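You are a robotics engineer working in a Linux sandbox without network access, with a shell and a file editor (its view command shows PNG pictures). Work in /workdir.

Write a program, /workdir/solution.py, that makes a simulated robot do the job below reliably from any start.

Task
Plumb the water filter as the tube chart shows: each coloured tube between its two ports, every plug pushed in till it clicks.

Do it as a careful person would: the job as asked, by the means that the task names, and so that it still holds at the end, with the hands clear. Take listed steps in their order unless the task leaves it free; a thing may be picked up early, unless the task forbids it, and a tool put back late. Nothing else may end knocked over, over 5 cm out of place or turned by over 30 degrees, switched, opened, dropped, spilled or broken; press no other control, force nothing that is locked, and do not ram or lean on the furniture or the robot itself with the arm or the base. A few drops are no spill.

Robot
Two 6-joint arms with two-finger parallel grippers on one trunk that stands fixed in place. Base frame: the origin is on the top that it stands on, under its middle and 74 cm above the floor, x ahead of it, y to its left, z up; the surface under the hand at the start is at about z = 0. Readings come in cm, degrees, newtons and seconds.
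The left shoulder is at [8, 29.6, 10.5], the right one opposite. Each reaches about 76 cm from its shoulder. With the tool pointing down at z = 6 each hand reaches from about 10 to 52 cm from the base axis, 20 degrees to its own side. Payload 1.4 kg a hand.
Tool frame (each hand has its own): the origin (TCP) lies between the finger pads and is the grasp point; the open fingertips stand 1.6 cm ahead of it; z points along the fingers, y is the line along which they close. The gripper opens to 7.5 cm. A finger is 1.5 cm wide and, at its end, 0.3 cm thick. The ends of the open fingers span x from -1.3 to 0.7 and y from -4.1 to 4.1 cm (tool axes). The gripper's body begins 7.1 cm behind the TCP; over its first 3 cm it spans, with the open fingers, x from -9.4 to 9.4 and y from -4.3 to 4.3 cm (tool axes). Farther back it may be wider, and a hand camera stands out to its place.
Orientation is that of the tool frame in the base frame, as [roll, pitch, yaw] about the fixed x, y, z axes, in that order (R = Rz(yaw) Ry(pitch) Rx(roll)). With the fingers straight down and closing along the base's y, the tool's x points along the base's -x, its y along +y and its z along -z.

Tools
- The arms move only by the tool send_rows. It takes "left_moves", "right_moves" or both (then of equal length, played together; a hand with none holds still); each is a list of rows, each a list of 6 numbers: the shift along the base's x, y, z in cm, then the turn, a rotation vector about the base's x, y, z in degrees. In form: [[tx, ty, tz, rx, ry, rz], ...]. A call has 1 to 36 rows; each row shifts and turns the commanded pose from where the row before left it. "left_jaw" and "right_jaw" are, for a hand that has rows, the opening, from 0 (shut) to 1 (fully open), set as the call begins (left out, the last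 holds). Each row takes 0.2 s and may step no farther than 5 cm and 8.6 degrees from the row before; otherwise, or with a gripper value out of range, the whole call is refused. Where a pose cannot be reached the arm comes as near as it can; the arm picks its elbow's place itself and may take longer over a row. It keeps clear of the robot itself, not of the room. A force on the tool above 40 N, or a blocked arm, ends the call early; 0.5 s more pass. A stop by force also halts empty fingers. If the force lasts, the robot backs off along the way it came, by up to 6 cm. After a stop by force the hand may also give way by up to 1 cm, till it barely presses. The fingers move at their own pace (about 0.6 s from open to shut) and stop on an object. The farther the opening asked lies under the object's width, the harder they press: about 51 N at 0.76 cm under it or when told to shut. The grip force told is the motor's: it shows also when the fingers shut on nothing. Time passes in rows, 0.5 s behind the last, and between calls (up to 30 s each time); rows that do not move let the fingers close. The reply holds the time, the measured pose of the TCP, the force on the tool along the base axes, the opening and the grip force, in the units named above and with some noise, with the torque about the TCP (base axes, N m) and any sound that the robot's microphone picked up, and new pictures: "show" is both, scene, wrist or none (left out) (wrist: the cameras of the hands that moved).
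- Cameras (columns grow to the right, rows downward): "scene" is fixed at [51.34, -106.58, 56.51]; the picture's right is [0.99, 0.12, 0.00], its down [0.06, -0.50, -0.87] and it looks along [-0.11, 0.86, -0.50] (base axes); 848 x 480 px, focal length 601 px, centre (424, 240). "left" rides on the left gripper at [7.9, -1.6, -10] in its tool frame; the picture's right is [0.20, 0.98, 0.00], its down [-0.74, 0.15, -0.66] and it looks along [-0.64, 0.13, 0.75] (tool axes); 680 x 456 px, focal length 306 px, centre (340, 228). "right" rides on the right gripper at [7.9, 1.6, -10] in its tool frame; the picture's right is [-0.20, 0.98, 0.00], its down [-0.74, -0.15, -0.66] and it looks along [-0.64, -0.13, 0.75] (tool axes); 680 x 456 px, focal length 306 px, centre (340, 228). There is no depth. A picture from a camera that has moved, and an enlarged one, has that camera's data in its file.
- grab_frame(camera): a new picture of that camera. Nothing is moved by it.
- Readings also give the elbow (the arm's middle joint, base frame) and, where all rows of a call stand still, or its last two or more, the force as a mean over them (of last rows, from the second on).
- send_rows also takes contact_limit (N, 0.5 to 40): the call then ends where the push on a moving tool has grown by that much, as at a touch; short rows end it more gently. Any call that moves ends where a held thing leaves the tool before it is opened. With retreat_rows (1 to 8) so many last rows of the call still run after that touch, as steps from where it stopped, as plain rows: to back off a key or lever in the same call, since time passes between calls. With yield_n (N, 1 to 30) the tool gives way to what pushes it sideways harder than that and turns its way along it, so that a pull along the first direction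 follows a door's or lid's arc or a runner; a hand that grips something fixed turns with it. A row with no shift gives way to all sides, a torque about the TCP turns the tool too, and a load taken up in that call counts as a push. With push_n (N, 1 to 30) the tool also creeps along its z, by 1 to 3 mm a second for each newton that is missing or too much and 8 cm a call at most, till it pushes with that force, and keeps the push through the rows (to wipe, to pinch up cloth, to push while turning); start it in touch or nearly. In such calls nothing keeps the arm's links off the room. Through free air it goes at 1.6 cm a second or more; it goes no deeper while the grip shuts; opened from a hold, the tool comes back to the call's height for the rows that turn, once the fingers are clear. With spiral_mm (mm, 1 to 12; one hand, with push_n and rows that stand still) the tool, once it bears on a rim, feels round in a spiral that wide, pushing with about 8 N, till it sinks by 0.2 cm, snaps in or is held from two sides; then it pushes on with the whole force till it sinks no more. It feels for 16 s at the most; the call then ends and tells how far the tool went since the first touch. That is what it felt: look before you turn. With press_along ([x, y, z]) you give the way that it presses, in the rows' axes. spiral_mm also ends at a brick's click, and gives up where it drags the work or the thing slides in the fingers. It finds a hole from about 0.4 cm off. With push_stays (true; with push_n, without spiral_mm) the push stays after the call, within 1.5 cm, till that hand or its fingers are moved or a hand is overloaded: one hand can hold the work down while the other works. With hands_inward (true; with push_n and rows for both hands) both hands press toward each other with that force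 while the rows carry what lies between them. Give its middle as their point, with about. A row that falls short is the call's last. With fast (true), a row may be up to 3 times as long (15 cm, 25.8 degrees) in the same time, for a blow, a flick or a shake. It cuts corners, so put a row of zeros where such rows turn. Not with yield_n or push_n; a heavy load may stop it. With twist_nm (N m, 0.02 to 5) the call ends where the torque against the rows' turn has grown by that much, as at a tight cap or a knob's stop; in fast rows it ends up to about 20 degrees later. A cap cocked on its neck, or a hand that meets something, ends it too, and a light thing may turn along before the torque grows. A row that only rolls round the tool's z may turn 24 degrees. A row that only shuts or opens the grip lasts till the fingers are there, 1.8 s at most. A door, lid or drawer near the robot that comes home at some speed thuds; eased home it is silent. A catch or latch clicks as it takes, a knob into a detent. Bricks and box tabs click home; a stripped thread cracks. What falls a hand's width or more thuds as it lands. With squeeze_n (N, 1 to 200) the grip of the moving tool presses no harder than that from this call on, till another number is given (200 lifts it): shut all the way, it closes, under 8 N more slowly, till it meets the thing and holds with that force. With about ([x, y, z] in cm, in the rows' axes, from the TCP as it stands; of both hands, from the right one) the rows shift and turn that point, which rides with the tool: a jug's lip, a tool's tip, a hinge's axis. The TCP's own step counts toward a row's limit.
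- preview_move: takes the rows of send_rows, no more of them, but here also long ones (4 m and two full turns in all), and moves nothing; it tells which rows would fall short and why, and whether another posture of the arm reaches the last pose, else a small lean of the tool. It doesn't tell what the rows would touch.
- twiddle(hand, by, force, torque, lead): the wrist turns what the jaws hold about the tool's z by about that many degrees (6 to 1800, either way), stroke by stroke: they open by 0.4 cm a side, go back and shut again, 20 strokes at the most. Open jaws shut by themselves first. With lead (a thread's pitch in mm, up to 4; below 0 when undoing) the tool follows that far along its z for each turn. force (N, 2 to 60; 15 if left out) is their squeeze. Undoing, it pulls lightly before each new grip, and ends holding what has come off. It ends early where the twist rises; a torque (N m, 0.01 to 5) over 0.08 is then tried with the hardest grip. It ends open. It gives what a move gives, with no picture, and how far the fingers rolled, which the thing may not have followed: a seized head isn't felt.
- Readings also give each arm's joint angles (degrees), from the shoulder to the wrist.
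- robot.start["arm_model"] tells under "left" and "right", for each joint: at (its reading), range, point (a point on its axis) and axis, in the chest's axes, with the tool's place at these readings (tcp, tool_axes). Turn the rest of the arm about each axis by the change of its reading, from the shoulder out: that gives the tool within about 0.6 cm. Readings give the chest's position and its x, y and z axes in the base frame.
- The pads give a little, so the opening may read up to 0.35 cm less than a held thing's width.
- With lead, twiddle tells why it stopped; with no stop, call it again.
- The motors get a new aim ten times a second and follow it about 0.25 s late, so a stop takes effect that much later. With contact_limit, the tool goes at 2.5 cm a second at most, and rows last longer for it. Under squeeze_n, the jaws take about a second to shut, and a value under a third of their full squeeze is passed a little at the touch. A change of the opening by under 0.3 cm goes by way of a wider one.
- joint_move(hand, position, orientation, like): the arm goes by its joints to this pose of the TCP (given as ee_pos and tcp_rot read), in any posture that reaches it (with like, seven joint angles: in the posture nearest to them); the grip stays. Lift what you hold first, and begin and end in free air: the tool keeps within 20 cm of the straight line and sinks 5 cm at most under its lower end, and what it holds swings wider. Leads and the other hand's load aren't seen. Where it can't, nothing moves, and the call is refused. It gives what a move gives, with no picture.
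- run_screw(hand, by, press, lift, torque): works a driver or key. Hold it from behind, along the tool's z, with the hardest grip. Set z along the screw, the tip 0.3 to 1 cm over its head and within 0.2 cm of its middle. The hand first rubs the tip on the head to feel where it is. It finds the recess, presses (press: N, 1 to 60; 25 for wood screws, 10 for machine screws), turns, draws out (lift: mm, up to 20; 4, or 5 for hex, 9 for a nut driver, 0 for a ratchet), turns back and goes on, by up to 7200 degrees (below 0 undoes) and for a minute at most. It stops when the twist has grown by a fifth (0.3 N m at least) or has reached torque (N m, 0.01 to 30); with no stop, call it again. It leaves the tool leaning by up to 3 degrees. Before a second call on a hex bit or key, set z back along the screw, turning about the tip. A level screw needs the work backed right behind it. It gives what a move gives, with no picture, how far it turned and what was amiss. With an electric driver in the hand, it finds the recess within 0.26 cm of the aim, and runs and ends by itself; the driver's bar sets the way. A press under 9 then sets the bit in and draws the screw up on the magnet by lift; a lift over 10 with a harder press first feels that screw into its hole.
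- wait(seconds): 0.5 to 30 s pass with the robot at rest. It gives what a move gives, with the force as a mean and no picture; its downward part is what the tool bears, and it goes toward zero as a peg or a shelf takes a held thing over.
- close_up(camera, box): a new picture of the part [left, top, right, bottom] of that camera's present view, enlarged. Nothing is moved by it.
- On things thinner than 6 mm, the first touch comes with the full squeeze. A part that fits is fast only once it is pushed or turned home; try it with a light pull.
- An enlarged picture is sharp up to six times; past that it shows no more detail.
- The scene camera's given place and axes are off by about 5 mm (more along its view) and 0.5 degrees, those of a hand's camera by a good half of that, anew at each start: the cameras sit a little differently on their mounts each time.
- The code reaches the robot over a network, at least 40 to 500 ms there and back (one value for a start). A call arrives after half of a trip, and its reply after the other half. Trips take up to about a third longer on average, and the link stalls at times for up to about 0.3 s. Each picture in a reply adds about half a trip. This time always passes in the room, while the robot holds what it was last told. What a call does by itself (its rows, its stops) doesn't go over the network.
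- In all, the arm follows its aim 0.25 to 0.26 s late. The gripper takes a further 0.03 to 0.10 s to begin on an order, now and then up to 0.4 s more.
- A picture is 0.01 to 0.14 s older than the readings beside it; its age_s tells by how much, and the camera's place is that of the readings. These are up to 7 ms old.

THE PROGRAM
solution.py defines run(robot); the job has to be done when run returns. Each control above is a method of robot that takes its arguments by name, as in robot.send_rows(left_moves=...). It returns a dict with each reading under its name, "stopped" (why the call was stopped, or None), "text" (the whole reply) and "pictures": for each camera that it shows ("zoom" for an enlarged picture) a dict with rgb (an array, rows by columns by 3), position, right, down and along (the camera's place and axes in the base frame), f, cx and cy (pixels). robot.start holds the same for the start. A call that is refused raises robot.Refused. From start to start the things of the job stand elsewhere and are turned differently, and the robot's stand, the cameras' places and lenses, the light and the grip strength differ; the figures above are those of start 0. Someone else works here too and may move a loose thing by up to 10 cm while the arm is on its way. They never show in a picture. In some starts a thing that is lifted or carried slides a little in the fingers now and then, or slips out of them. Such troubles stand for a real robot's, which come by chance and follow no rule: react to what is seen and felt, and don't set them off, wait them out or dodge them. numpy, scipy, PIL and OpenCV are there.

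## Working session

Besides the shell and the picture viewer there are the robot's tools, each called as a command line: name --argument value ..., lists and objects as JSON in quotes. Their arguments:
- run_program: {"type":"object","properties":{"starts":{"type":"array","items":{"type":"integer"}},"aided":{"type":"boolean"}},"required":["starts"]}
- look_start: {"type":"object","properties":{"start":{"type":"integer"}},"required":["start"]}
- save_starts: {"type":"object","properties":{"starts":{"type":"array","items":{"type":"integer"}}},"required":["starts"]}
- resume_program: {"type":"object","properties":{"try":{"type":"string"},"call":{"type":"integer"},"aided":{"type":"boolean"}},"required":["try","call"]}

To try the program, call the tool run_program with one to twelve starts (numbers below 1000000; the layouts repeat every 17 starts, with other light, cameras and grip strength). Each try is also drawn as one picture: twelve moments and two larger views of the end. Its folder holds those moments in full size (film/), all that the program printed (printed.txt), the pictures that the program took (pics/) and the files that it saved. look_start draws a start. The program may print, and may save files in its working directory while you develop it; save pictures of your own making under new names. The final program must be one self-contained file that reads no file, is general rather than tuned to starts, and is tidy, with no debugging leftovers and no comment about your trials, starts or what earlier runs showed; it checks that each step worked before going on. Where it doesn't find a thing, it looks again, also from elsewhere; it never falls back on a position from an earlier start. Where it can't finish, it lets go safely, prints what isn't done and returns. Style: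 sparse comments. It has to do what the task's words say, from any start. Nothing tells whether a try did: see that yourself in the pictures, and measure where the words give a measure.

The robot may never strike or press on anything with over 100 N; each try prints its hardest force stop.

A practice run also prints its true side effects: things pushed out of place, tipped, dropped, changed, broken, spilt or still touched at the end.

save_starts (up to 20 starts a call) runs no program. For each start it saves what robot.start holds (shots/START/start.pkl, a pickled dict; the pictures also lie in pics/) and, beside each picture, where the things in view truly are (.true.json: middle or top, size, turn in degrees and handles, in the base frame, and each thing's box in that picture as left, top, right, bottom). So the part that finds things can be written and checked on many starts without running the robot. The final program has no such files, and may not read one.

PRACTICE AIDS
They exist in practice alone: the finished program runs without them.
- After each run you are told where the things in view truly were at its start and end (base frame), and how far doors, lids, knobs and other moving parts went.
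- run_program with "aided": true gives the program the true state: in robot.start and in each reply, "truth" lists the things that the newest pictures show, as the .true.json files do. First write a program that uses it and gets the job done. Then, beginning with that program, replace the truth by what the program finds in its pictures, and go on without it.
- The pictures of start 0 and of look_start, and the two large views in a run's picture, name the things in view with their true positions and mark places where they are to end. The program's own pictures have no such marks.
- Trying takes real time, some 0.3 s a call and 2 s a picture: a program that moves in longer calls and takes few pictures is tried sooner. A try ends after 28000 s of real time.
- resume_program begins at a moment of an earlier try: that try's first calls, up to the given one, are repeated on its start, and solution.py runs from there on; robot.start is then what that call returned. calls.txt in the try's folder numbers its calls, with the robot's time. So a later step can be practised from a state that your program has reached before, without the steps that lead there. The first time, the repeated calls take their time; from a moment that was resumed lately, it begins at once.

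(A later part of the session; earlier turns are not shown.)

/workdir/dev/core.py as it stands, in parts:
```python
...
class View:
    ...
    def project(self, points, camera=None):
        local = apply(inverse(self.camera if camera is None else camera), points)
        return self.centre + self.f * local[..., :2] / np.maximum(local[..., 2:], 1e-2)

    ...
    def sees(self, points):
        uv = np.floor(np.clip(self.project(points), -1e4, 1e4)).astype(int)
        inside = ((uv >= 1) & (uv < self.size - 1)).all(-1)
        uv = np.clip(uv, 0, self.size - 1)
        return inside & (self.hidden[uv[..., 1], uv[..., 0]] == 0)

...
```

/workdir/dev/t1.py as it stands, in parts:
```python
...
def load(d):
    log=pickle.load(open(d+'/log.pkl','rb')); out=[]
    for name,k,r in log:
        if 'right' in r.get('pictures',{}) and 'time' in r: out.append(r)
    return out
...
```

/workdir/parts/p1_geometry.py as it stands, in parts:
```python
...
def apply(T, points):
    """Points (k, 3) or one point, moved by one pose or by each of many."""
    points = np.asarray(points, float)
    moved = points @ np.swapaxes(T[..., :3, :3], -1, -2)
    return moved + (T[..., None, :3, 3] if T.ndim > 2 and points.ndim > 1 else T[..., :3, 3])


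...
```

```bash
cd /workdir; cat parts/p4_arm.py parts/p6_plan.py; cat dev/build.py dev/e1.py dev/t1.py
```

```text
class Setback(Exception):
    """A step didn't work out."""


class Arm:
    """Moves the right arm by true poses and takes its pictures."""

    def __init__(self, robot):
        self.robot, self.state = robot, robot.start
        self.cal = Calibration('right', inverse(reading_pose(self.state, 'right'))
                               @ camera_pose(self.state['pictures']['right']))
        self.room = Room(self.cal, PARKED)

    def posture(self, hand='right'):
        return joints(hand, reading_pose(self.state, hand))

    @property
    def tool(self):
        return self.cal.tool(self.posture())

    @property
    def gap(self):
        return self.state['right_grip_width']

    def send(self, poses, hand='right', start=None, rest=2, gap=None, **options):
        """Goes through these poses, given as they would be read; tells whether it was stopped."""
        poses = [reading_pose(self.state, hand) if start is None else start, *poses]
        rows = []
        for a, b in zip(poses, poses[1:]):
            step = np.r_[b[:3, 3] - a[:3, 3], turn_vector(b[:3, :3] @ a[:3, :3].T)]
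            parts = 1 + int(max(norm(step[:3]) / 4.9, norm(step[3:]) / 8.5))
            rows += [(step / parts).tolist()] * parts
        rows += [[0.0] * 6] * rest
        if gap is not None:
            options[hand + '_jaw'] = gap / JAW
        for k in range(0, len(rows), 36):
            self.state = self.robot.send_rows(**{hand + '_moves': rows[k:k + 36]}, **options)
            if self.state['stopped']:
                return True
        return False

    def follow(self, postures, hand='right', pace=1.0, **options):
        poses = []
        for a, b in zip(postures, postures[1:]):
            T = forward(hand, np.linspace(a, b, 21))
            length = 20 * max(norm(np.diff(T[:, :3, 3], axis=0)).max() / 4.6,
                              norm(turn_vector(T[1:, :3, :3] @ np.swapaxes(T[:-1, :3, :3], 1, 2))).max() / 8.0)
            n = int(length / pace) + 4
            speed = np.minimum(np.minimum(np.arange(1, n + 1), np.arange(n, 0, -1)), 3)
            poses.append(forward(hand, a + (np.cumsum(speed) / speed.sum())[:, None] * (b - a)))
        return self.send(np.concatenate(poses), hand, **options)

    def travel(self, goal, gap=None, ignore=(), load=None, **options):
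        """Goes to a posture on a free way."""
        width = self.gap if gap is None else max(gap, self.gap)
        way = self.room.route(self.posture(), goal, width, ignore, load)
        if way is None:
            raise Setback('no free way')
        if self.follow(way, gap=gap, **options):
            raise Setback('the arm was stopped on its way')

    def slide(self, goal, step=1.5, **options):
        """Goes straight to a true pose; tells whether it was stopped."""
        q = self.cal.reading(pose_line(self.tool, goal, step)[1:])
        if joint_room(q).min() < -1:
            raise Setback('out of reach')
        return self.send(forward('right', q), **options)

    def settle(self, goal, point=(0, 0, 0), within=0.08, tries=4):
        """Works off what the soft joints leave over; tells how far the point is still off."""
        for _ in range(tries):
            if norm(apply(self.tool, point) - apply(goal, point)) < within:
                break
            self.slide(goal, rest=2)
        return norm(apply(self.tool, point) - apply(goal, point))

    def lean(self, q, point, forces):
        """Bears on a point of the tool with these downward forces in turn, through the joints' springs."""
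        here = apply(forward('right', q), point)
        levers = (here - apply(forward('right', q + 0.01 * np.eye(6)), point))[:, 2] / np.radians(1)
        aims = forward('right', q + np.degrees(np.outer(forces, levers) / STIFFNESS))
        return self.send(aims[1:], start=aims[0], rest=2)

    def grip(self, gap, **options):
        self.send([], rest=3, gap=gap, **options)
        return self.gap

    def view(self, picture):
        q = joints('right', camera_pose(picture) @ inverse(self.cal.given_mount))
        view = View(picture, self.cal.tool(q) @ self.cal.mount, q, self.gap)
        hide_fingers(view, self.cal.tool(q))
        return view

    def look(self):
        return self.view(self.robot.grab_frame(camera='right')['pictures']['right'])

    def close_up(self, point, half):
        """An enlarged picture of what lies within `half` of a point."""
        lens = self.robot.start['pictures']['right']
        view = View(lens, self.tool @ self.cal.mount)
        rows = np.clip(half * view.f / norm(point - view.camera[:3, 3]), view.size[1] / 12, view.size[1] / 2)
        reach = rows * view.size / view.size[1]
        middle = np.clip(view.project(point), reach, view.size - reach)
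        box = [int(round(k)) for k in np.r_[middle - reach, middle + reach]]
        return self.view(self.robot.close_up(camera='right', box=box)['pictures']['zoom'])


def pose_line(a, b, step):
    shift, twist = b[:3, 3] - a[:3, 3], turn_vector(b[:3, :3] @ a[:3, :3].T)
    t = np.linspace(0, 1, 2 + int(max(norm(shift), norm(twist) / 3) / step))[:, None]
    return pose(turn(t * twist) @ a[:3, :3], a[:3, 3] + t * shift)


def hide_fingers(view, tool):
    half = view.gap / 2
    edge = [(0.55, 1.6, 0.25), (-0.3, 1.6, 0.25), (-1.3, 0.5, 0.45), (0.75, 0, 0.55)]
    root = [(0.75, -1.5, 1.1), (-2.3, -1.5, 1.1)]
    base = [(0.75, -5, 2.7), (0.75, -6.2, 2.8), (-9.2, -4.8, 2.7), (-9.2, -6.2, 2.8)]
    for side in (-1, 1):
        for outline in (edge + root, root + base):
            view.hide(apply(tool, [(x, side * (half + t * k), z) for x, z, t in outline for k in (0, 1)]), view.f / 200)
    wide = max(4.5, half + 2.9)
    view.hide(apply(tool, np.stack(grid([0.9, -9.2], [-wide, wide], [-6.0, -9.5]), 1)), view.f / 100)


SLANT = -45.0
FINGERTIPS = np.array([(x, y, 1.6) for x in (0.55, -0.3) for y in (-0.85, 0.85)])


def table_grasps(middle, axis, theta, roll=0.0):
    """Tool poses that take lying plugs with the fingertips just over the table."""
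    across = unit(np.cross(axis, UP)) * np.sign(theta)[..., None]
    R = tool_axes(axis, across + np.tan(np.radians(roll))[..., None] * UP, theta)
    T = pose(R, middle + 0.1 * R[..., 0])
    lowest = apply(T, FINGERTIPS)[..., 2].min(-1)
    return shifted(T, R[..., 2] * np.minimum((0.1 - lowest) / R[..., 2, 2], -0.3)[..., None])


def upright_grasps(middle, grip, bearing):
    """Tool poses that hold a plug (middle and axis in the tool's axes) upright, closing along the bearings."""
    theta = np.degrees(np.arctan2(grip[1][0], grip[1][2]))
    R = tool_axes(-UP, heading(bearing), np.full(np.shape(bearing), theta))
    return pose(R, middle - R @ grip[0])


def u_line(middle, axis, side, length, sag=0.0):
    """Points along a tube in its rest shape, from one plug's tip round to the other's."""
    back = np.array([-PLUG_TIP, 2, length / 2, length - 2, length, length - 2, length / 2, 2, -PLUG_TIP])
    across = U_WIDTH * np.array([0, 0, 0, 0, 0.5, 1, 1, 1, 1])
    droop = sag * np.array([0, 0, 0.08, 0.2, 0.3, 0.42, 0.65, 0.9, 1.1]) * length
    level = norm(axis[..., None, :2])
    return (middle[..., None, :] - (back + 0.3 * droop * level)[..., None] * axis[..., None, :]
            + across[:, None] * side[..., None, :] - (droop * level)[..., None] * UP)


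def densify(line, parts=3):
    t = np.linspace(0, 1, parts, endpoint=False)[:, None]
    inner = line[..., :-1, None, :] * (1 - t) + line[..., 1:, None, :] * t
    return np.concatenate([inner.reshape(line.shape[:-2] + (-1, 3)), line[..., -1:, :]], -2)


def arch_line(a, b, length):
    """Points along a tube between two upright plugs."""
    span = norm(a - b)
    rise = np.sqrt(max((2 * length / np.pi) ** 2 * 2 - (span / 2) ** 2, 25))
    t = np.linspace(0, np.pi, 9)[:, None]
    return np.r_[[a], (a + b) / 2 + (a - b) / 2 * np.cos(t) + UP * (-PLUG_REAR + rise * np.sin(t) ** 0.7), [b]]


def ease(room, poses, gap, ignore=(), keep=60):
    """How comfortable each sequence of tool poses is (below 0: not possible)."""
    q = room.cal.reading(poses)
    out = np.minimum(joint_room(q).min(-1) - 4, 14) / 14
    order = np.argsort(-out)
    tried = order[out[order] > 0][:keep]
    free = room.clearance(q[tried].reshape(-1, 6), gap, ignore).reshape(q[tried].shape[:2]).min(1)
    rated = np.full(len(out), -9.0)
    rated[tried] = np.where(free < -0.25, free, out[tried] + np.minimum(free, 0.3))
    return rated


def vantage(room, now, point, gap, slopes, distances, avoid=()):
    """A posture near `now` from which the hand's camera sees a point clear of the fingers, from a new side."""
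    bearing, slope, distance, roll = grid(np.arange(0, 360, 20.), slopes, distances, np.arange(0, 360, 20.))
    toward = -(np.sin(np.radians(slope))[:, None] * heading(bearing) + np.cos(np.radians(slope))[:, None] * UP)
    spot = unit([0, -0.42, 1])
    R = turn(toward * roll[:, None]) @ turn_onto(spot, toward)
    q = room.cal.reading(pose(R, point - distance[:, None] * toward) @ inverse(room.cal.mount))
    cost = norm((q - now) * [1.5, 1, 1, 1, 1, 0.6]) + 4 * (distance - min(distances))
    for eye in avoid:
        cost += 8 * np.maximum(50 - angle(toward, point - eye), 0)
    order = np.flatnonzero(joint_room(q) > 6)
    order = order[np.argsort(cost[order])][:240]
    for part in np.array_split(order, 8):
        sight = point - toward[part, None] * np.arange(3.0, min(distances) - 2)[:, None]
        if len(part):
            good = (room.clearance(q[part], gap) > 1.5) & (room.distance(sight).min(1) > 0.2)
            if good.any():
                return q[part[good.argmax()]]
    raise Setback('no place to look from')


import glob,sys
def source(): return ''.join(open(f).read() for f in sorted(glob.glob('/workdir/parts/p*.py'))).rstrip()+'\n'
if __name__=='__main__':
    s=source()
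    open('/workdir/dev/core.py','w').write(s)
    if len(sys.argv)>1:
        extra=''.join('\n\n'+open(f).read() for f in sys.argv[1:] if f!='final')
        open('/workdir/solution.py','w').write(s+extra)
import sys,time; sys.path.insert(0,'/workdir/dev')
from core import *
import pickle
np.set_printoptions(precision=2,suppress=True,linewidth=200)
class Rec:
    def __init__(s,rb): s.rb=rb; s.start=rb.start; s.log=[]; s.n=0
    def __getattr__(s,name):
        def f(**k):
            r=getattr(s.rb,name)(**k); s.log.append((name,k,r)); s.last=r
            extra=[l for l in r.get('text','').split('\n') if not l.startswith(('left_','right_','chest','time','right joints','left joints'))]
            if name=='send_rows' and extra: print('   !',len(s.log),[e[:130] for e in extra])
            return r
        return f
    def save(s): pickle.dump(s.log,open('log.pkl','wb'))
def setup(robot,start):
    rb=Rec(robot); st=pickle.load(open(f'/workdir/shots/{start}/start.pkl','rb')); now=rb.start; rb.start=st
    arm=Arm(rb); arm.cal.values=pickle.load(open('/workdir/dev/cals.pkl','rb'))[start][1].values
    arm.state=now if 'right_ee_pos' in now else rb.wait(seconds=.5)
    arm.room.chart=arm.cal.board@flat_pose(17,-5,0)
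    return rb,arm
DELTA=[1.15]
def tocal(p): return turn([0,0,DELTA[0]])@(np.array(p)-[6,-30,0])+[6,-30,0]
def tplugs(r,colour):
    T=r['truth']; T=T['things'] if isinstance(T,dict) else T
    tb=[t for t in T if t['name']==colour+' tube']; out=[]
    for t in T:
        if t['name']==colour+' tube plug':
            c=np.array(t['centre']); a=heading(t['yaw']+90.)
            if tb and a@(c-tb[0]['centre'])<0: a=-a
            out.append((tocal(c-.35*a),turn([0,0,DELTA[0]])@a,t))
    return out
def F(arm,tag=''):
    s=arm.state; print('%s t=%.0f'%(tag,s['time']),'tool',arm.tool[:3,3],'F',s['right_wrist_force'],'w',s['right_grip_width'],s['right_finger_force'])
def scene_zoom(rb,p,half=12):
    pic=rb.start['pictures']['scene']; v=View(pic,camera_pose(pic)); u=v.project(p); h=max(40,half*v.f/norm(p-v.camera[:3,3])); r=np.array([h*848/480,h]); u=np.clip(u,r,v.size-r)
    return rb.close_up(camera='scene',box=[int(k) for k in np.r_[u-r,u+r]])
from core import *
import pickle,glob,time,sys
np.set_printoptions(precision=2,suppress=True,linewidth=200)
def load(d):
    log=pickle.load(open(d+'/log.pkl','rb')); out=[]
    for name,k,r in log:
        if 'right' in r.get('pictures',{}) and 'time' in r: out.append(r)
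    return out
def mkviews(rs,cal=None):
    if cal is None:
        r=rs[0]; cal=Calibration('right',inverse(reading_pose(r,'right'))@camera_pose(r['pictures']['right']))
    vs=[]
    for r in rs:
        p=r['pictures']['right']; q=joints('right',camera_pose(p)@inverse(cal.given_mount))
        vs.append(View(p,cal.tool(q)@cal.mount,q,r['right_grip_width']))
    return cal,vs
def calibrate(cal,vs):
    fs=[find_board(v) for v in vs]
    n=[0 if f is None else len(f[1]) for f in fs]
    k=int(np.argmax(n)); B=fs[k][0]; cal.values[19:]=B[0,3],B[1,3],azimuth(B[:3,0])
    cal.note(vs[k],*fs[k][1:]); 
    for v,f,m in zip(vs,fs,n):
        if v is not vs[k] and m>=5 and norm(f[0][:3,3]-B[:3,3])<6: cal.note(v,*f[1:])
    cal.fit()
    m=[]
    for it in range(2):
        cal.sightings=[];m=[]
        for v in vs:
            v.camera=cal.tool(v.q)@cal.mount
            f,px=locate_ports(v,apply(cal.board,PORT_XYZ),.8 if it==0 else .4); m.append(len(f))
            if len(f)>=2: cal.note(v,f,px)
        cal.fit()
    for v in vs: v.camera=cal.tool(v.q)@cal.mount
    return n,m
if __name__=='__main__':
  out={}
  for d in sorted(glob.glob('../runs/00[78]_*')):
    t=time.time(); cal,vs=mkviews(load(d)); n,m=calibrate(cal,vs)
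    e=[];e2=[]
    for v in vs:
        P=apply(cal.board,PORT_XYZ); f,px=locate_ports(v,P,.4)
        if len(f)>=3: e.append(np.abs(v.project(P[f])-px).max()); e2.append(resect(v,P[f],px,.3,1)[1].max())
    print(d[-7:],n,m,'%.1fs'%(time.time()-t),'maxerr %.2f %.2f'%(max(e),max(e2)),'\n   ',cal.values)
    out[int(d.split('start')[1])]=(d,cal)
  pickle.dump(out,open('cals.pkl','wb'))
  cal=out[12][1]; _,vs=mkviews(load('../runs/006_start12'),cal); E=[]
  for v in vs:
        P=apply(cal.board,PORT_XYZ); f,px=locate_ports(v,P,.6)
        if len(f)>=4:
            C,e=resect(v,P[f],px,.3,1); T=C@inverse(cal.mount); T0=cal.tool(v.q); E.append(np.r_[T[:3,3]-T0[:3,3],turn_vector(T[:3,:3]@T0[:3,:3].T)])
  print(len(E),np.mean(E,0),np.std(E,0),np.abs(E).max(0))
```

View /workdir/start0/pics/000_scene.png

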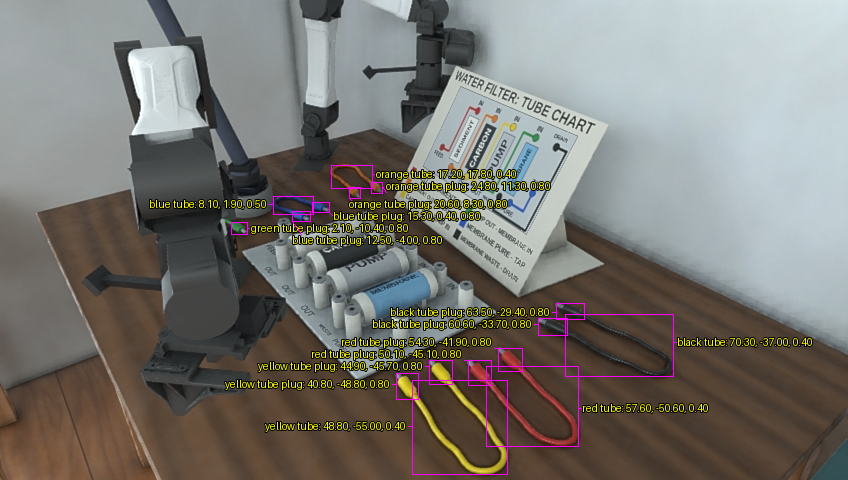

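```bash
cd /workdir; cat dev/c1.py dev/c2.py dev/truth.py dev/mont.py dev/f3.py; ls runs/008_start2 runs/008_start2/pics runs/016_start2/pics; cat runs/008_start2/calls.txt | cut -c1-150; ls shots shots/2 shots/2/pics; cat solution.py
```

```text
from t1 import *
from truth import things
from f3 import plugs
cals=pickle.load(open('cals.pkl','rb'))
VS={}; rows={}; TR={}
for s in sorted(cals):
    d,cal=cals[s]; _,vs=mkviews(load(d),cal)
    for v in vs: hide_fingers(v,cal.tool(v.q))
    P=plugs(s,cal); best=None
    def conv(p,dl): return turn([0,0,dl])@(p-[6,-30,0])+[6,-30,0]
    for dl in np.arange(-3,3,.1):
        sc=0
        for v in vs:
            X=np.array([conv(c-.35*a,dl)+k*np.cross(a,UP) for n,c,a in P for k in(-.5,0,.5) if n!='black']); ok=v.sees(X); uv=v.project(X[ok]).astype(int); px=v.rgb[uv[:,1],uv[:,0]].astype(float); sc+=(px.max(1)-px.min(1)).sum()
        if best is None or sc>best[0]: best=sc,dl
    dl=best[1]; TR[s]=[(n,conv(c-.35*a,dl),turn([0,0,dl])@a) for n,c,a in P]; VS[s]=(cal,vs,dl)
    def px(X):
        out=[]
        for v in vs:
            ok=v.sees(X); uv=v.project(X[ok]).astype(int); out+=list(v.rgb[uv[:,1],uv[:,0]])
        return np.array(out,float).reshape(-1,3)
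    plate=np.median(px(apply(cal.board,np.array([(x,y,.5) for x in (-11.8,-2,2,11.8) for y in (-19.8,19.8,15,-15)]))),0)
    line='%2d d%.1f plate %s '%(s,dl,plate.astype(int))
    for c in 'red orange yellow green blue black'.split():
        X=np.array([m+k*a for n,m,a in TR[s] if n==c for k in (-.5,0,.5)]).reshape(-1,3); p=px(X)
        if len(p): line+='%s %s '%(c[:3],np.median(p,0).astype(int))
    X=np.array([m+1.9*a for n,m,a in TR[s]]); line+='stem %s '%np.median(px(X),0).astype(int)
    X=np.array([m+2.5*np.cross(a,UP) for n,m,a in TR[s]]); line+='table %s '%np.median(px(X),0).astype(int)
    print(line)
pickle.dump((VS,TR),open('views.pkl','wb'))
from t1 import *
from f3 import plugs
VS,TR=pickle.load(open('views.pkl','rb'))
ims=[]
for s in map(int,sys.argv[1:]):
    cal,vs,dl=VS[s]; st=.15
    x,y=np.meshgrid(np.arange(75,-5,-st),np.arange(25,-75,-st),indexing='ij'); P=np.stack([x,y,0*x+.75],-1)
    A=np.array([v.sample(v.pixels(),v.project(P)) for v in vs]); im=np.nan_to_num(np.nanmean(A,0)).astype(np.uint8)[...,::-1].copy()
    for n,c,a in plugs(s,cal):
        p=lambda X:(int((25-X[1])/st),int((75-X[0])/st)); cv2.circle(im,p(c),2,(255,255,255),-1); cv2.line(im,p(c),p(c+4*a),(255,0,255),1)
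    ims.append(im)
cv2.imwrite('../pics/a.png',np.hstack(ims))
from core import *
import json,glob,pickle,re
def things(s):
    out=[]
    for c in ('scene','left','right'):
        for t in json.load(open(f'/workdir/shots/{s}/pics/000_{c}.true.json'))['things']:
            if not any(u['name']==t['name'] and u['centre']==t['centre'] for u in out): out.append(t)
    return out
if __name__=='__main__':
  cals=pickle.load(open('cals.pkl','rb'))
  for s in range(17):
    T=things(s); print(s, cals[s][1].values[19:].round(0) if s in cals else None, {c:sum(t['name']==c+' tube plug' for t in T) for c in 'red orange yellow green black blue'.split()})
import sys,glob
from PIL import Image, ImageDraw
def mont(files,out='/workdir/pics/a.png',cols=3,w=560):
    ims=[Image.open(f).convert('RGB') for f in files]
    h=max(int(i.height*w/i.width) for i in ims)
    rows=(len(ims)+cols-1)//cols
    W=Image.new('RGB',(w*cols,h*rows))
    for k,(i,f) in enumerate(zip(ims,files)):
        i=i.resize((w,int(i.height*w/i.width)),Image.LANCZOS); ImageDraw.Draw(i).text((3,3),f.split('/')[-1],fill=(255,0,255))
        W.paste(i,((k%cols)*w,(k//cols)*h))
    W.save(out)
if __name__=='__main__':
    cols,w=int(sys.argv[1]),int(sys.argv[2]); mont(sys.argv[3:],cols=cols,w=w)
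from f1 import *
def plugs(s,cal):
    out=[]
    for t in things(s):
        if t['name'].endswith('plug'):
            tb=[u for u in things(s) if u['name']==t['name'][:-5]]
            c=np.array(t['centre']); a=heading(t['yaw']+90.)
            ref=np.array(tb[0]['centre']) if tb else 2*c-cal.board[:3,3]
            if a@(c-ref)<0: a=-a
            out.append((t['name'].split()[0],c,a))
    return out
if __name__=='__main__':
  for s in range(17):
    cal,room=room_for(s if s in cals else 2); out=[]
    for name,c,a in sorted(plugs(s,cal),key=lambda p:p[0]):
        th,be=grid(np.r_[np.arange(-120,-44,5.),np.arange(60,136,5.)],np.arange(-30,31,5.))
        y=np.cross(UP,a)*np.sign(th)[:,None]*np.cos(np.radians(be))[:,None]+UP*np.sin(np.radians(be))[:,None]
        R=tool_axes(a,y,th)
        if R[0,2,2]>0: R=tool_axes(a,-y,th)
        T=pose(R,c-R@np.array([0,0,1.])); jr=np.minimum(joint_room(cal.reading(T)),joint_room(cal.reading(shifted(T,3*UP))))
        ok=jr>6
        k=np.argmin(np.where(ok,abs(be)+.01*abs(abs(th)-90),999))
        out.append('%s r%d %s'%(name[:3],norm(c[:2]-[6,-30]),'%d/%d'%(th[k],be[k]) if ok.any() else 'NONE'))
    print(s,' | '.join(out))
runs/008_start2:
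calls.txt
film
film.png
log.pkl
moves.txt
pics
printed.txt
solution.py

runs/008_start2/pics:
000_left.json
000_left.png
000_right.json
000_right.png
000_scene.json
000_scene.png
005_right.json
005_right.png
007_right.json
007_right.png
008_right.json
008_right.png
009_right.json
009_right.png
011_right.json
011_right.png
013_right.json
013_right.png
014_right.json
014_right.png
015_scene.json
015_scene.png

runs/016_start2/pics:
080_right.json
080_right.png
081_scene.json
081_scene.png
083_right.json
083_right.png
084_zoom.json
084_zoom.png
087_right.json
087_right.png
088_zoom.json
088_zoom.png
090_right.json
090_right.png
091_zoom.json
091_zoom.png
094_right.json
094_right.png
095_scene.json
095_scene.png
099_right.json
099_right.png
100_scene.json
100_scene.png
101_zoom.json
101_zoom.png
103_scene.json
103_scene.png
104_zoom.json
104_zoom.png
113_right.json
113_right.png
114_zoom.json
114_zoom.png
115_zoom.json
115_zoom.png
116_scene.json
116_scene.png
123_zoom.json
123_zoom.png
1 2.3 s send_rows
2 4.1 s send_rows
3 7.2 s send_rows
4 12.5 s send_rows
5 14.9 s send_rows
6 16.9 s send_rows
7 22.2 s send_rows
8 27.8 s send_rows
9 30.0 s send_rows
10 32.4 s send_rows
11 32.7 s grab_frame
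shots:
0
1
10
11
12
13
14
15
16
2
3
4
5
6
7
8
9

shots/2:
pics
start.pkl

shots/2/pics:
000_left.json
000_left.png
000_left.true.json
000_right.json
000_right.png
000_right.true.json
000_scene.json
000_scene.png
000_scene.true.json
import sys; sys.path.insert(0,'/workdir/dev')
from e1 import *
def run(robot):
  rb,arm=setup(robot,2)
  try:
    room=arm.room; cal=arm.cal
    port=apply(cal.board,PORT_XYZ[9]); grip=(np.array([-.3,0,1.3]),np.array([np.sin(np.radians(-25)),0,np.cos(np.radians(-25))])); tip=grip[0]+PLUG_TIP*grip[1]
    def rep(t):
        r=rb.grab_frame(camera='scene'); p=min(tplugs(r,'yellow'),key=lambda p:norm(p[0][:2]-port[:2]))[2]
        print(t,apply(arm.tool,tip)-port,arm.tool[:3,:3]@grip[1],arm.state['right_mean force'],arm.gap,tocal(p['centre'])-port,p['tilt'])
    T=upright_grasps(port+UP*(PLUG_TIP-1.05),grip,np.array(0.)); rep('a')
    arm.slide(T,.7); arm.settle(T); arm.close_up(port+UP,2.5); arm.grip(0); rep('grip');arm.close_up(port+UP,2.5)
    q=arm.posture(); arm.lean(q,tip,np.linspace(0,22,9)); rep('push'); arm.lean(q,tip,np.linspace(22,0,5)); rep('0')
    arm.close_up(port+UP,2.5)
  finally: rb.save()
```

```bash
cd /workdir; ls runs/01[0-5]_start2/pics runs/017_start2/pics | grep -v json | tr '\n' ' '; P=runs/016_start2/pics; python3 dev/mont.py 3 560 $P/083_right.png $P/084_zoom.png $P/087_right.png $P/088_zoom.png $P/090_right.png $P/091_zoom.png $P/099_right.png $P/101_zoom.png $P/114_zoom.png
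```

```text
runs/010_start2/pics: 016_right.png 017_scene.png 044_scene.png 052_right.png 055_right.png 056_zoom.png 059_scene.png 060_zoom.png 062_zoom.png 070_right.png 071_zoom.png 072_zoom.png 073_zoom.png 074_scene.png  runs/011_start2/pics: 075_zoom.png 076_zoom.png 094_zoom.png 095_zoom.png 096_scene.png  runs/012_start2/pics: 078_zoom.png 080_zoom.png 081_scene.png  runs/013_start2/pics: 046_scene.png 066_zoom.png 067_scene.png 069_scene.png 070_zoom.png 072_scene.png 073_zoom.png  runs/014_start2/pics: 080_zoom.png 081_scene.png  runs/017_start2/pics: 126_scene.png 129_zoom.png 131_scene.png 132_zoom.png 134_scene.png 136_scene.png 137_zoom.png 
```

View /workdir/pics/a.png

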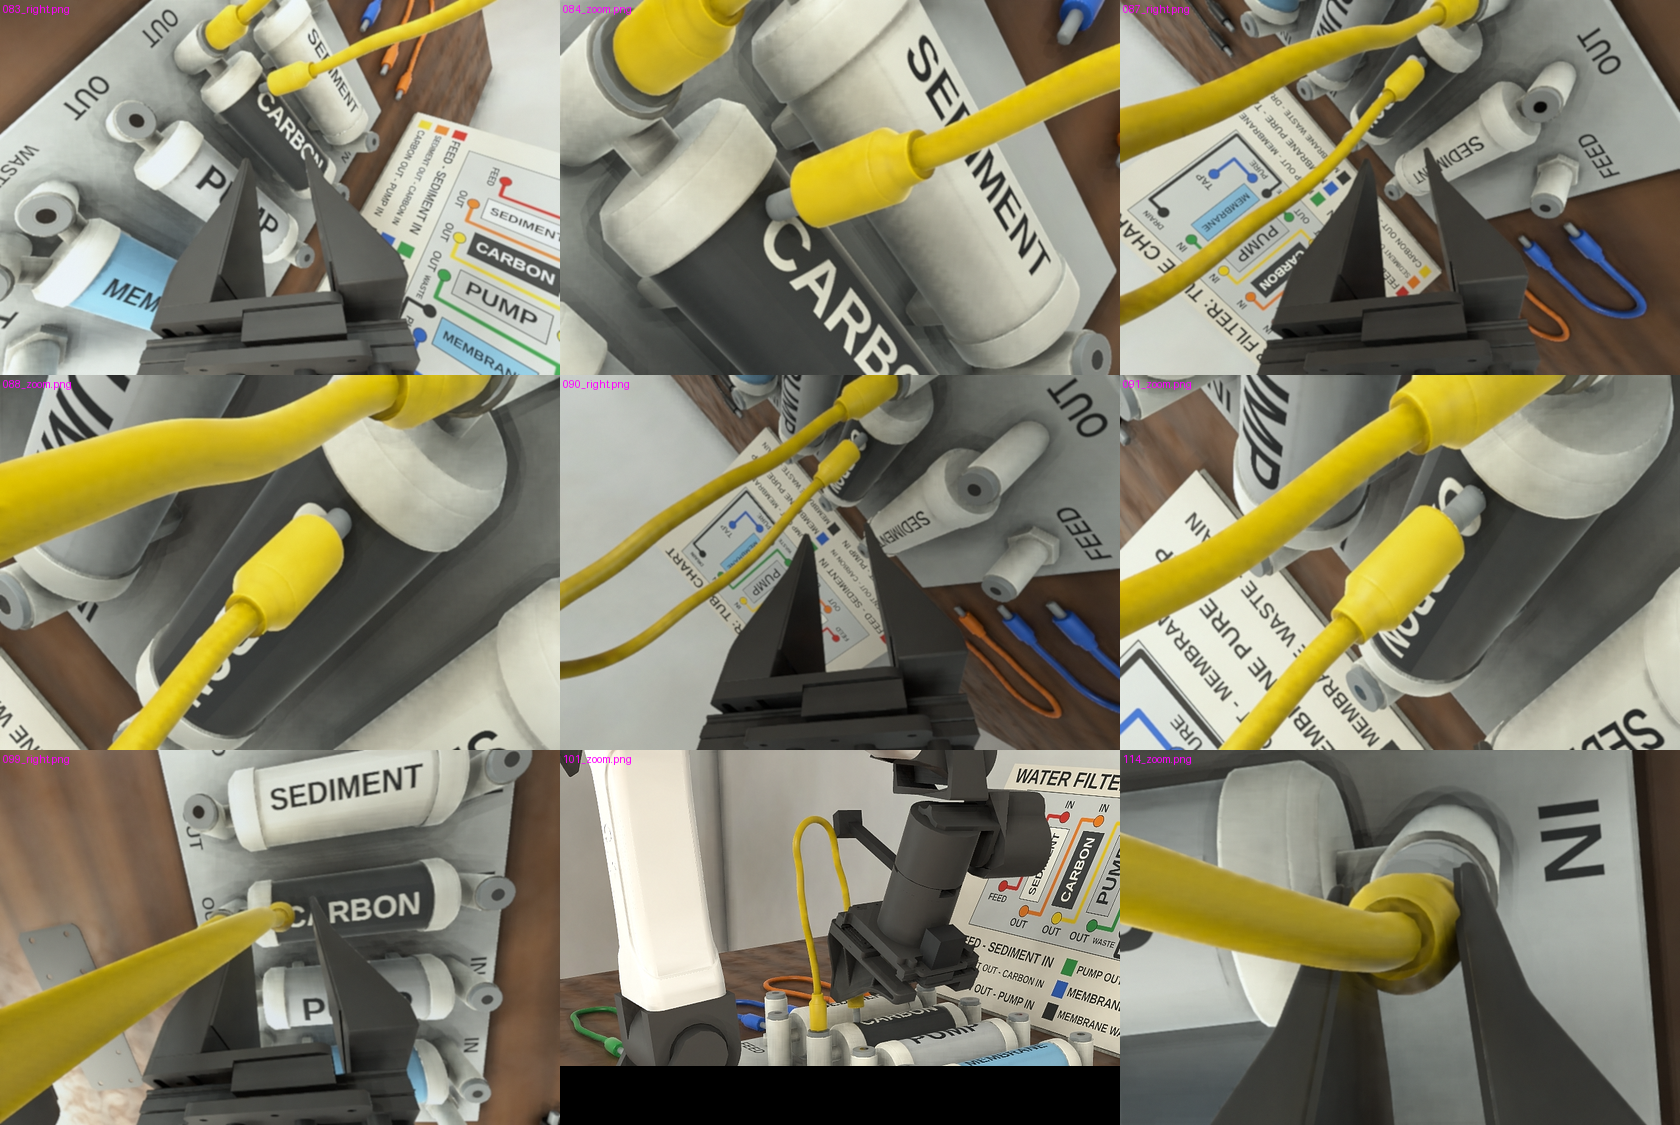

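```bash
cd /workdir; P=runs/010_start2/pics; python3 dev/mont.py 3 560 $P/016_right.png $P/052_right.png $P/055_right.png $P/056_zoom.png $P/060_zoom.png $P/062_zoom.png $P/070_right.png $P/071_zoom.png $P/072_zoom.png; python3 - <<'E'
import json
for s in (2,5):
  T=json.load(open(f'/workdir/shots/{s}/pics/000_scene.true.json'))
  for t in T['things']:
    if 'plug' not in t['name']: print({k:t[k] for k in t if k!='box'})
E
```

```text
{'name': 'red tube', 'centre': [38.3, -61.5, 0.4], 'corners': [[39.4, -54.4, 0.8], [34.3, -55.5, 0.8], [38.3, -67.3, 0.3], [40.8, -67.0, 0.3]], 'top_z': 0.8}
{'name': 'orange tube', 'centre': [46.1, 9.3, 0.4], 'corners': [[47.9, 14.9, 0.3], [43.4, 14.4, 0.3], [44.2, 1.5, 0.8], [49.3, 2.0, 0.8]], 'top_z': 0.8}
{'name': 'yellow tube', 'centre': [18.7, -61.7, 0.4], 'corners': [[20.6, -53.9, 0.8], [15.5, -54.4, 0.8], [17.4, -67.9, 0.3], [21.1, -67.5, 0.3]], 'top_z': 0.8}
{'name': 'green tube', 'centre': [21.2, 10.5, 0.4], 'corners': [[20.6, 17.2, 0.3], [17.8, 3.1, 0.8], [22.9, 2.6, 0.8], [23.9, 16.7, 0.3]], 'top_z': 0.8}
{'name': 'blue tube', 'centre': [34.9, 6.3, 0.5], 'corners': [[36.8, 9.2, 0.3], [32.8, 9.0, 0.3], [32.5, 1.5, 0.8], [37.8, 1.8, 0.8]], 'top_z': 0.8}
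{'name': 'black tube', 'centre': [53.3, -59.7, 0.4], 'corners': [[51.6, -51.7, 0.8], [50.5, -65.4, 0.3], [54.1, -66.2, 0.3], [56.8, -52.3, 0.8]], 'top_z': 0.8}
{'name': 'water filter unit', 'centre': [33.9, -26.4, 3.0], 'size': [41.0, 25.0, 6.1], 'yaw': -94.0, 'tilt': 0, 'foot_top_z': [0.0, 6.1]}
{'name': 'red tube', 'centre': [37.0, -66.4, 0.4], 'corners': [[39.6, -59.7, 0.8], [34.4, -59.7, 0.8], [35.7, -72.1, 0.3], [38.2, -72.4, 0.3]], 'top_z': 0.8}
{'name': 'orange tube', 'centre': [46.5, 13.5, 0.4], 'corners': [[48.6, 19.0, 0.3], [44.2, 18.8, 0.3], [44.1, 5.9, 0.8], [49.3, 6.0, 0.8]], 'top_z': 0.8}
{'name': 'yellow tube', 'centre': [23.9, -66.6, 0.4], 'corners': [[22.0, -58.9, 0.8], [21.5, -72.5, 0.3], [25.2, -72.8, 0.3], [27.2, -59.4, 0.8]], 'top_z': 0.8}
{'name': 'green tube', 'centre': [29.6, 11.4, 0.4], 'corners': [[30.8, 18.0, 0.3], [24.4, 5.1, 0.8], [29.3, 3.3, 0.8], [33.9, 16.7, 0.3]], 'top_z': 0.8}
{'name': 'blue tube', 'centre': [39.2, 8.2, 0.5], 'corners': [[38.5, 11.7, 0.3], [35.0, 5.0, 0.8], [39.8, 2.9, 0.8], [42.2, 10.0, 0.3]], 'top_z': 0.8}
{'name': 'black tube', 'centre': [46.7, -66.7, 0.4], 'corners': [[48.3, -58.7, 0.8], [43.2, -59.3, 0.8], [45.3, -72.9, 0.3], [49.0, -72.8, 0.3]], 'top_z': 0.8}
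```

View /workdir/pics/a.png

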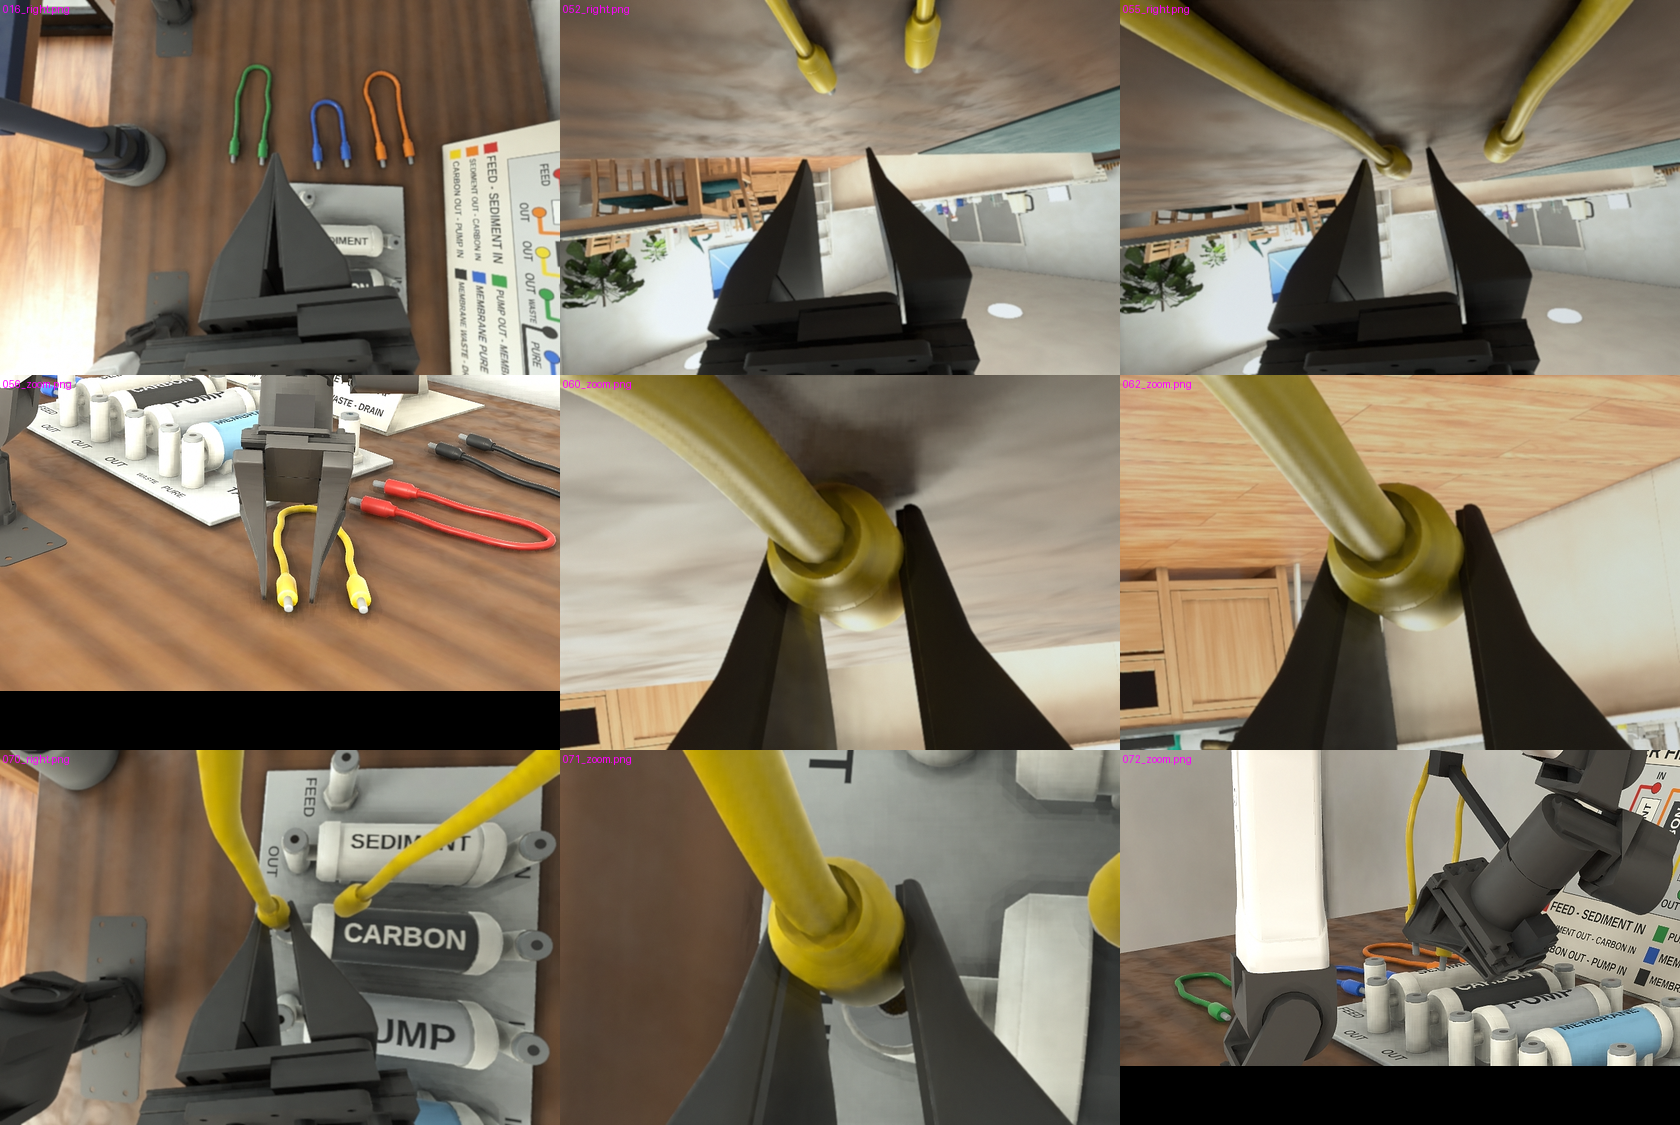

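```bash
cd /workdir; python3 - <<'E'
import pickle,numpy as np
for d in ('014_start2','016_start2'):
  log=pickle.load(open(f'runs/{d}/log.pkl','rb'))
  for i,(n,k,r) in enumerate(log):
    if n=='send_rows' and (d[:3]=='014' or i>len(log)-16):
        ex=[l for l in r['text'].split('\n') if not l.startswith(('left_','right_','chest','time','right joints','left joints'))]
        print(i,len(k['right_moves']),np.sum(k['right_moves'],0).round(2),{a:b for a,b in k.items() if a!='right_moves'},r['time'],r['right_ee_pos'],r['right_tcp_rot'],r['right_wrist_force'],r.get('right_mean force'),r['stopped'],ex)
print(log[-2][2]['text'], list(log[-2][2]))
E
cat runs/016_start2/printed.txt | tail -30
```

```text
0 5 [ 0.19 -0.77 -1.52 -3.6  -1.66  1.56] {} 105.7 [25.29, -22.46, 8.57] [-178.5, -45.3, 104.6] [-1.0, -3.0, 4.8] [-1.03, -1.31, 5.26] None []
1 5 [ 0.27 -0.83 -1.48 -3.67 -1.64  1.42] {} 107.4 [25.32, -22.54, 8.44] [-178.6, -44.8, 105.0] [-0.5, -0.9, 10.4] [-1.02, -0.55, 10.25] None []
2 5 [ 0.35 -0.9  -1.42 -3.73 -1.63  1.28] {} 109.0 [25.33, -22.65, 8.01] [-178.9, -44.1, 105.6] [0.0, 0.9, 12.5] [-0.53, 1.0, 12.22] None ['heard: snap']
3 5 [ 0.42 -0.96 -1.36 -3.78 -1.61  1.13] {} 110.7 [25.31, -22.65, 7.91] [-178.8, -43.9, 105.8] [-1.3, 0.3, 17.1] [-1.63, 0.54, 16.83] None []
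4 5 [ 0.39 -0.8  -1.04 -3.06 -1.28  0.8 ] {} 112.4 [25.32, -22.73, 7.88] [-179.0, -43.7, 105.9] [0.4, 1.5, 21.5] [0.19, 1.32, 21.31] None []
5 5 [ 0.43 -0.84 -0.99 -3.08 -1.27  0.7 ] {} 114.1 [25.31, -22.75, 7.83] [-179.0, -43.6, 105.9] [-0.9, 0.8, 25.2] [-1.4, 0.61, 26.23] None []
6 5 [ 0.46 -0.87 -0.94 -3.11 -1.27  0.61] {} 115.7 [25.27, -22.77, 7.75] [-179.0, -43.4, 106.0] [0.2, 0.2, 28.9] [0.01, 0.48, 29.28] None []
7 5 [ 0.5  -0.89 -0.88 -3.13 -1.26  0.51] {} 117.4 [25.25, -22.79, 7.7] [-179.0, -43.2, 106.1] [-0.5, 0.7, 32.7] [-0.78, -0.35, 32.65] None []
26 4 [ 0.28 -0.26 -1.89 -0.2   0.24 -0.37] {} 153.7 [42.04, -29.93, 10.21] [-179.2, -23.2, 91.9] [0.5, -0.6, 0.0] [-0.2, 0.68, 0.34] None []
27 3 [-0.13  0.11 -0.21 -0.27 -0.41 -0.14] {} 155.0 [41.9, -29.92, 9.63] [-179.3, -22.9, 91.7] [0.5, -1.0, -0.7] [2.14, -0.69, 0.48] None []
28 3 [ 0.01  0.1   0.37  0.02 -0.31  0.1 ] {} 156.3 [41.9, -29.82, 9.77] [-179.4, -22.9, 91.7] [0.5, -1.0, -1.6] [-0.19, 0.0, -0.6] None []
29 3 [ 0.01  0.    0.23  0.02 -0.21  0.14] {} 157.6 [41.89, -29.88, 10.11] [179.9, -22.7, 92.1] [0.2, -0.1, 0.4] [0.91, -0.16, 0.06] None []
30 3 [ 0.02  0.06 -0.11  0.2   0.44  0.01] {} 158.8 [41.87, -29.8, 10.26] [-179.8, -22.8, 91.9] [-1.4, 0.4, -0.5] [-0.98, 0.16, -0.04] None []
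35 3 [0 0 0 0 0 0] {'push_n': 12, 'press_along': [0, 0, -1], 'spiral_mm': 4} 178.6 [41.89, -29.51, 8.48] [179.3, -23.1, 91.5] [-5.2, -6.6, 9.3] [-2.24, -4.49, 8.15] None ['the right tool went since the first touch: [-0.02, 0.0, -0.38]']
36 10 [ -1.4   -3.06  -6.28 -11.28   6.79   1.93] {} 181.2 [41.78, -29.7, 7.67] [-179.1, -22.3, 90.6] [-3.6, -6.3, 26.8] [-3.34, -5.54, 27.34] None []
37 6 [ 1.4   3.06  6.28 11.28 -6.79 -1.93] {} 183.1 [41.91, -29.54, 8.31] [179.7, -22.9, 90.8] [-1.5, -5.8, 8.4] [-1.6, -6.93, 8.47] None []
38 3 [0. 0. 0. 0. 0. 0.] {'right_jaw': 0.4} 184.6 [41.96, -28.44, 6.7] [-179.5, -23.2, 91.6] [0.2, 0.7, -0.3] [-1.54, -0.48, 1.14] None []
39 5 [-0.11 -3.98  2.03  0.03  0.23  0.09] {} 186.3 [42.2, -32.24, 8.62] [179.9, -23.0, 91.7] [-1.4, 0.3, 0.7] [-2.06, 1.27, -0.64] None []
time: 186.3
left_ee_pos: [25.65, 28.23, 27.27]
left_tcp_rot: [179.9, 29.1, 174.8]
left_wrist_force: [0.5, 0.6, -0.6]
left_mean force: [0.09, -0.06, -0.18]
left_torque: [0.01, 0.0, -0.01]
left_grip_width: 7.51
left_finger_force: 0.0
left_joint angles: [5.2, -22.3, 0.0, 88.2, 85.0, 90.1, -0.1]
left_elbow: [-1.81, 30.66, 34.86]
right_ee_pos: [42.2, -32.24, 8.62]
right_tcp_rot: [179.9, -23.0, 91.7]
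right_wrist_force: [-1.4, 0.3, 0.7]
right_mean force: [-2.06, 1.27, -0.64]
right_torque: [0.03, 0.0, -0.02]
right_grip_width: 3.03
right_finger_force: 0.2
right_joint angles: [-19.3, 29.0, 0.0, 83.9, 75.5, 68.6, 67.4]
right_elbow: [19.99, -34.89, 33.58]
right joints allow a turn about the tool's z of: [50.0, -190.0]
chest position: [0.01, -0.0, 10.49]
chest axes: [[1.0, 0.0, 0.0], [0.0, 1.0, 0.0], [0.0, 0.0, 1.0]] ['stopped', 'text', 'time', 'left_ee_pos', 'left_tcp_rot', 'left_wrist_force', 'left_mean force', 'left_torque', 'left_grip_width', 'left_finger_force', 'left_joint angles', 'left_elbow', 'right_ee_pos', 'right_tcp_rot', 'right_wrist_force', 'right_mean force', 'right_torque', 'right_grip_width', 'right_finger_force', 'right_joint angles', 'right_elbow', "right joints allow a turn about the tool's z of", 'chest position', 'chest axes', 'truth', 'pictures']
[30.0, -21.5, 8.1] 9 104.0
[-13.88   0.2   13.21  25.17  23.63  19.69  15.78  11.99   8.43   5.15] [  2.67  14.74  22.23  15.84   9.38   2.94  -3.43  -9.73 -16.05 -22.66]
calls 13
[30.0, -21.5, 8.1] 9 104.0
[30.0, -21.5, 8.1] 9 104.0
grip t=147 tool [ 29.82 -21.26   9.59] F [0.5, -0.6, 0.2] w 1.36 49.9
[29.9, -21.5, 8.2] 9 104.0
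(array([-0.22, -0.11,  1.04]), array([-0.42,  0.  ,  0.91]))
hover t=159 tool [ 42.19 -29.27  10.55] F [-1.4, 0.4, -0.5] w 1.36 49.7
[42.2, -29.8, 9.1] 9 103.0
[ 0.06 -0.01  3.35] calls 35
   ! 36 ['the right tool went since the first touch: [-0.02, 0.0, -0.38]']
spiral [ 0.02  0.33 -1.  ] [ 0.02  0.   -1.  ] [-2.24, -4.49, 8.15] [-0.09, 0.04, -0.05]
push [-0.17  0.09 -1.83] [-0.01 -0.01 -1.  ] [-3.34, -5.54, 27.34] [0.1, 0.0, 0.0]
0 [ 0.01  0.29 -1.17] [ 0.01  0.   -1.  ] [-1.6, -6.93, 8.47] [0.03, 0.03, 0.03]
```

```bash
cd /workdir/dev; cat > c3.py <<'E'
from t1 import *
VS,TR=pickle.load(open('views.pkl','rb'))
for s in sorted(VS):
    cal,vs,dl=VS[s]; line='%2d '%s
    for v in vs:
        X=apply(cal.board,np.array([(x,y,.5) for x in np.linspace(-12,12,13) for y in (-20,20)]+[(x,y,.5) for x in (-12.1,12.1) for y in np.linspace(-20,20,13)]))
        ok=v.sees(X); uv=v.project(X[ok]).astype(int); p=v.rgb[uv[:,1],uv[:,0]].astype(float)
        line+=' %s'%(np.percentile(p,60,axis=0).astype(int) if len(p)>8 else '[           ]')
    print(line)
ims=[]
for s in (0,5,9,12):
    ims.append(np.hstack([cv2.resize(v.rgb,None,fx=.6,fy=.6,interpolation=cv2.INTER_AREA) for v in VS[s][1][:2]+VS[s][1][4:6]]))
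cv2.imwrite('../pics/a.png',np.vstack(ims)[...,::-1])
E
python3 c3.py
```

```text
 0  [           ] [149 153 151] [176 180 179] [151 155 154] [166 170 168] [136 140 138] [140 143 142] [136 138 138] [           ]
 1  [           ] [142 154 164] [135 148 157] [169 182 193] [165 176 186] [166 180 189] [149 162 171] [165 178 188] [           ]
 2  [182 188 179] [187 193 185] [174 180 172] [177 183 175] [161 166 159] [146 150 144] [143 146 140]
 3  [           ] [192 189 181] [191 188 180] [203 201 189] [188 185 178] [198 194 184] [183 180 170]
 5  [186 189 186] [174 177 174] [181 184 181] [186 190 187] [157 160 155] [157 159 155] [158 159 156]
 6  [           ] [155 163 171] [175 186 199] [141 149 158] [165 175 187] [156 165 177] [152 159 170]
 9  [           ] [           ] [194 191 182] [181 178 170] [174 171 159] [182 179 171] [179 176 166] [151 147 140] [154 151 142]
10  [165 171 171] [164 169 170] [147 152 153] [179 181 180] [147 151 152] [148 152 152] [141 144 144]
11  [           ] [136 139 141] [145 147 149] [144 147 146] [168 172 173] [159 162 163] [119 120 122]
12  [169 172 172] [173 176 176] [168 171 172] [166 170 169] [159 163 161] [159 162 162] [159 162 161]
13  [           ] [190 193 188] [167 169 166] [190 192 184] [154 156 152] [166 169 165] [158 159 155]
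```

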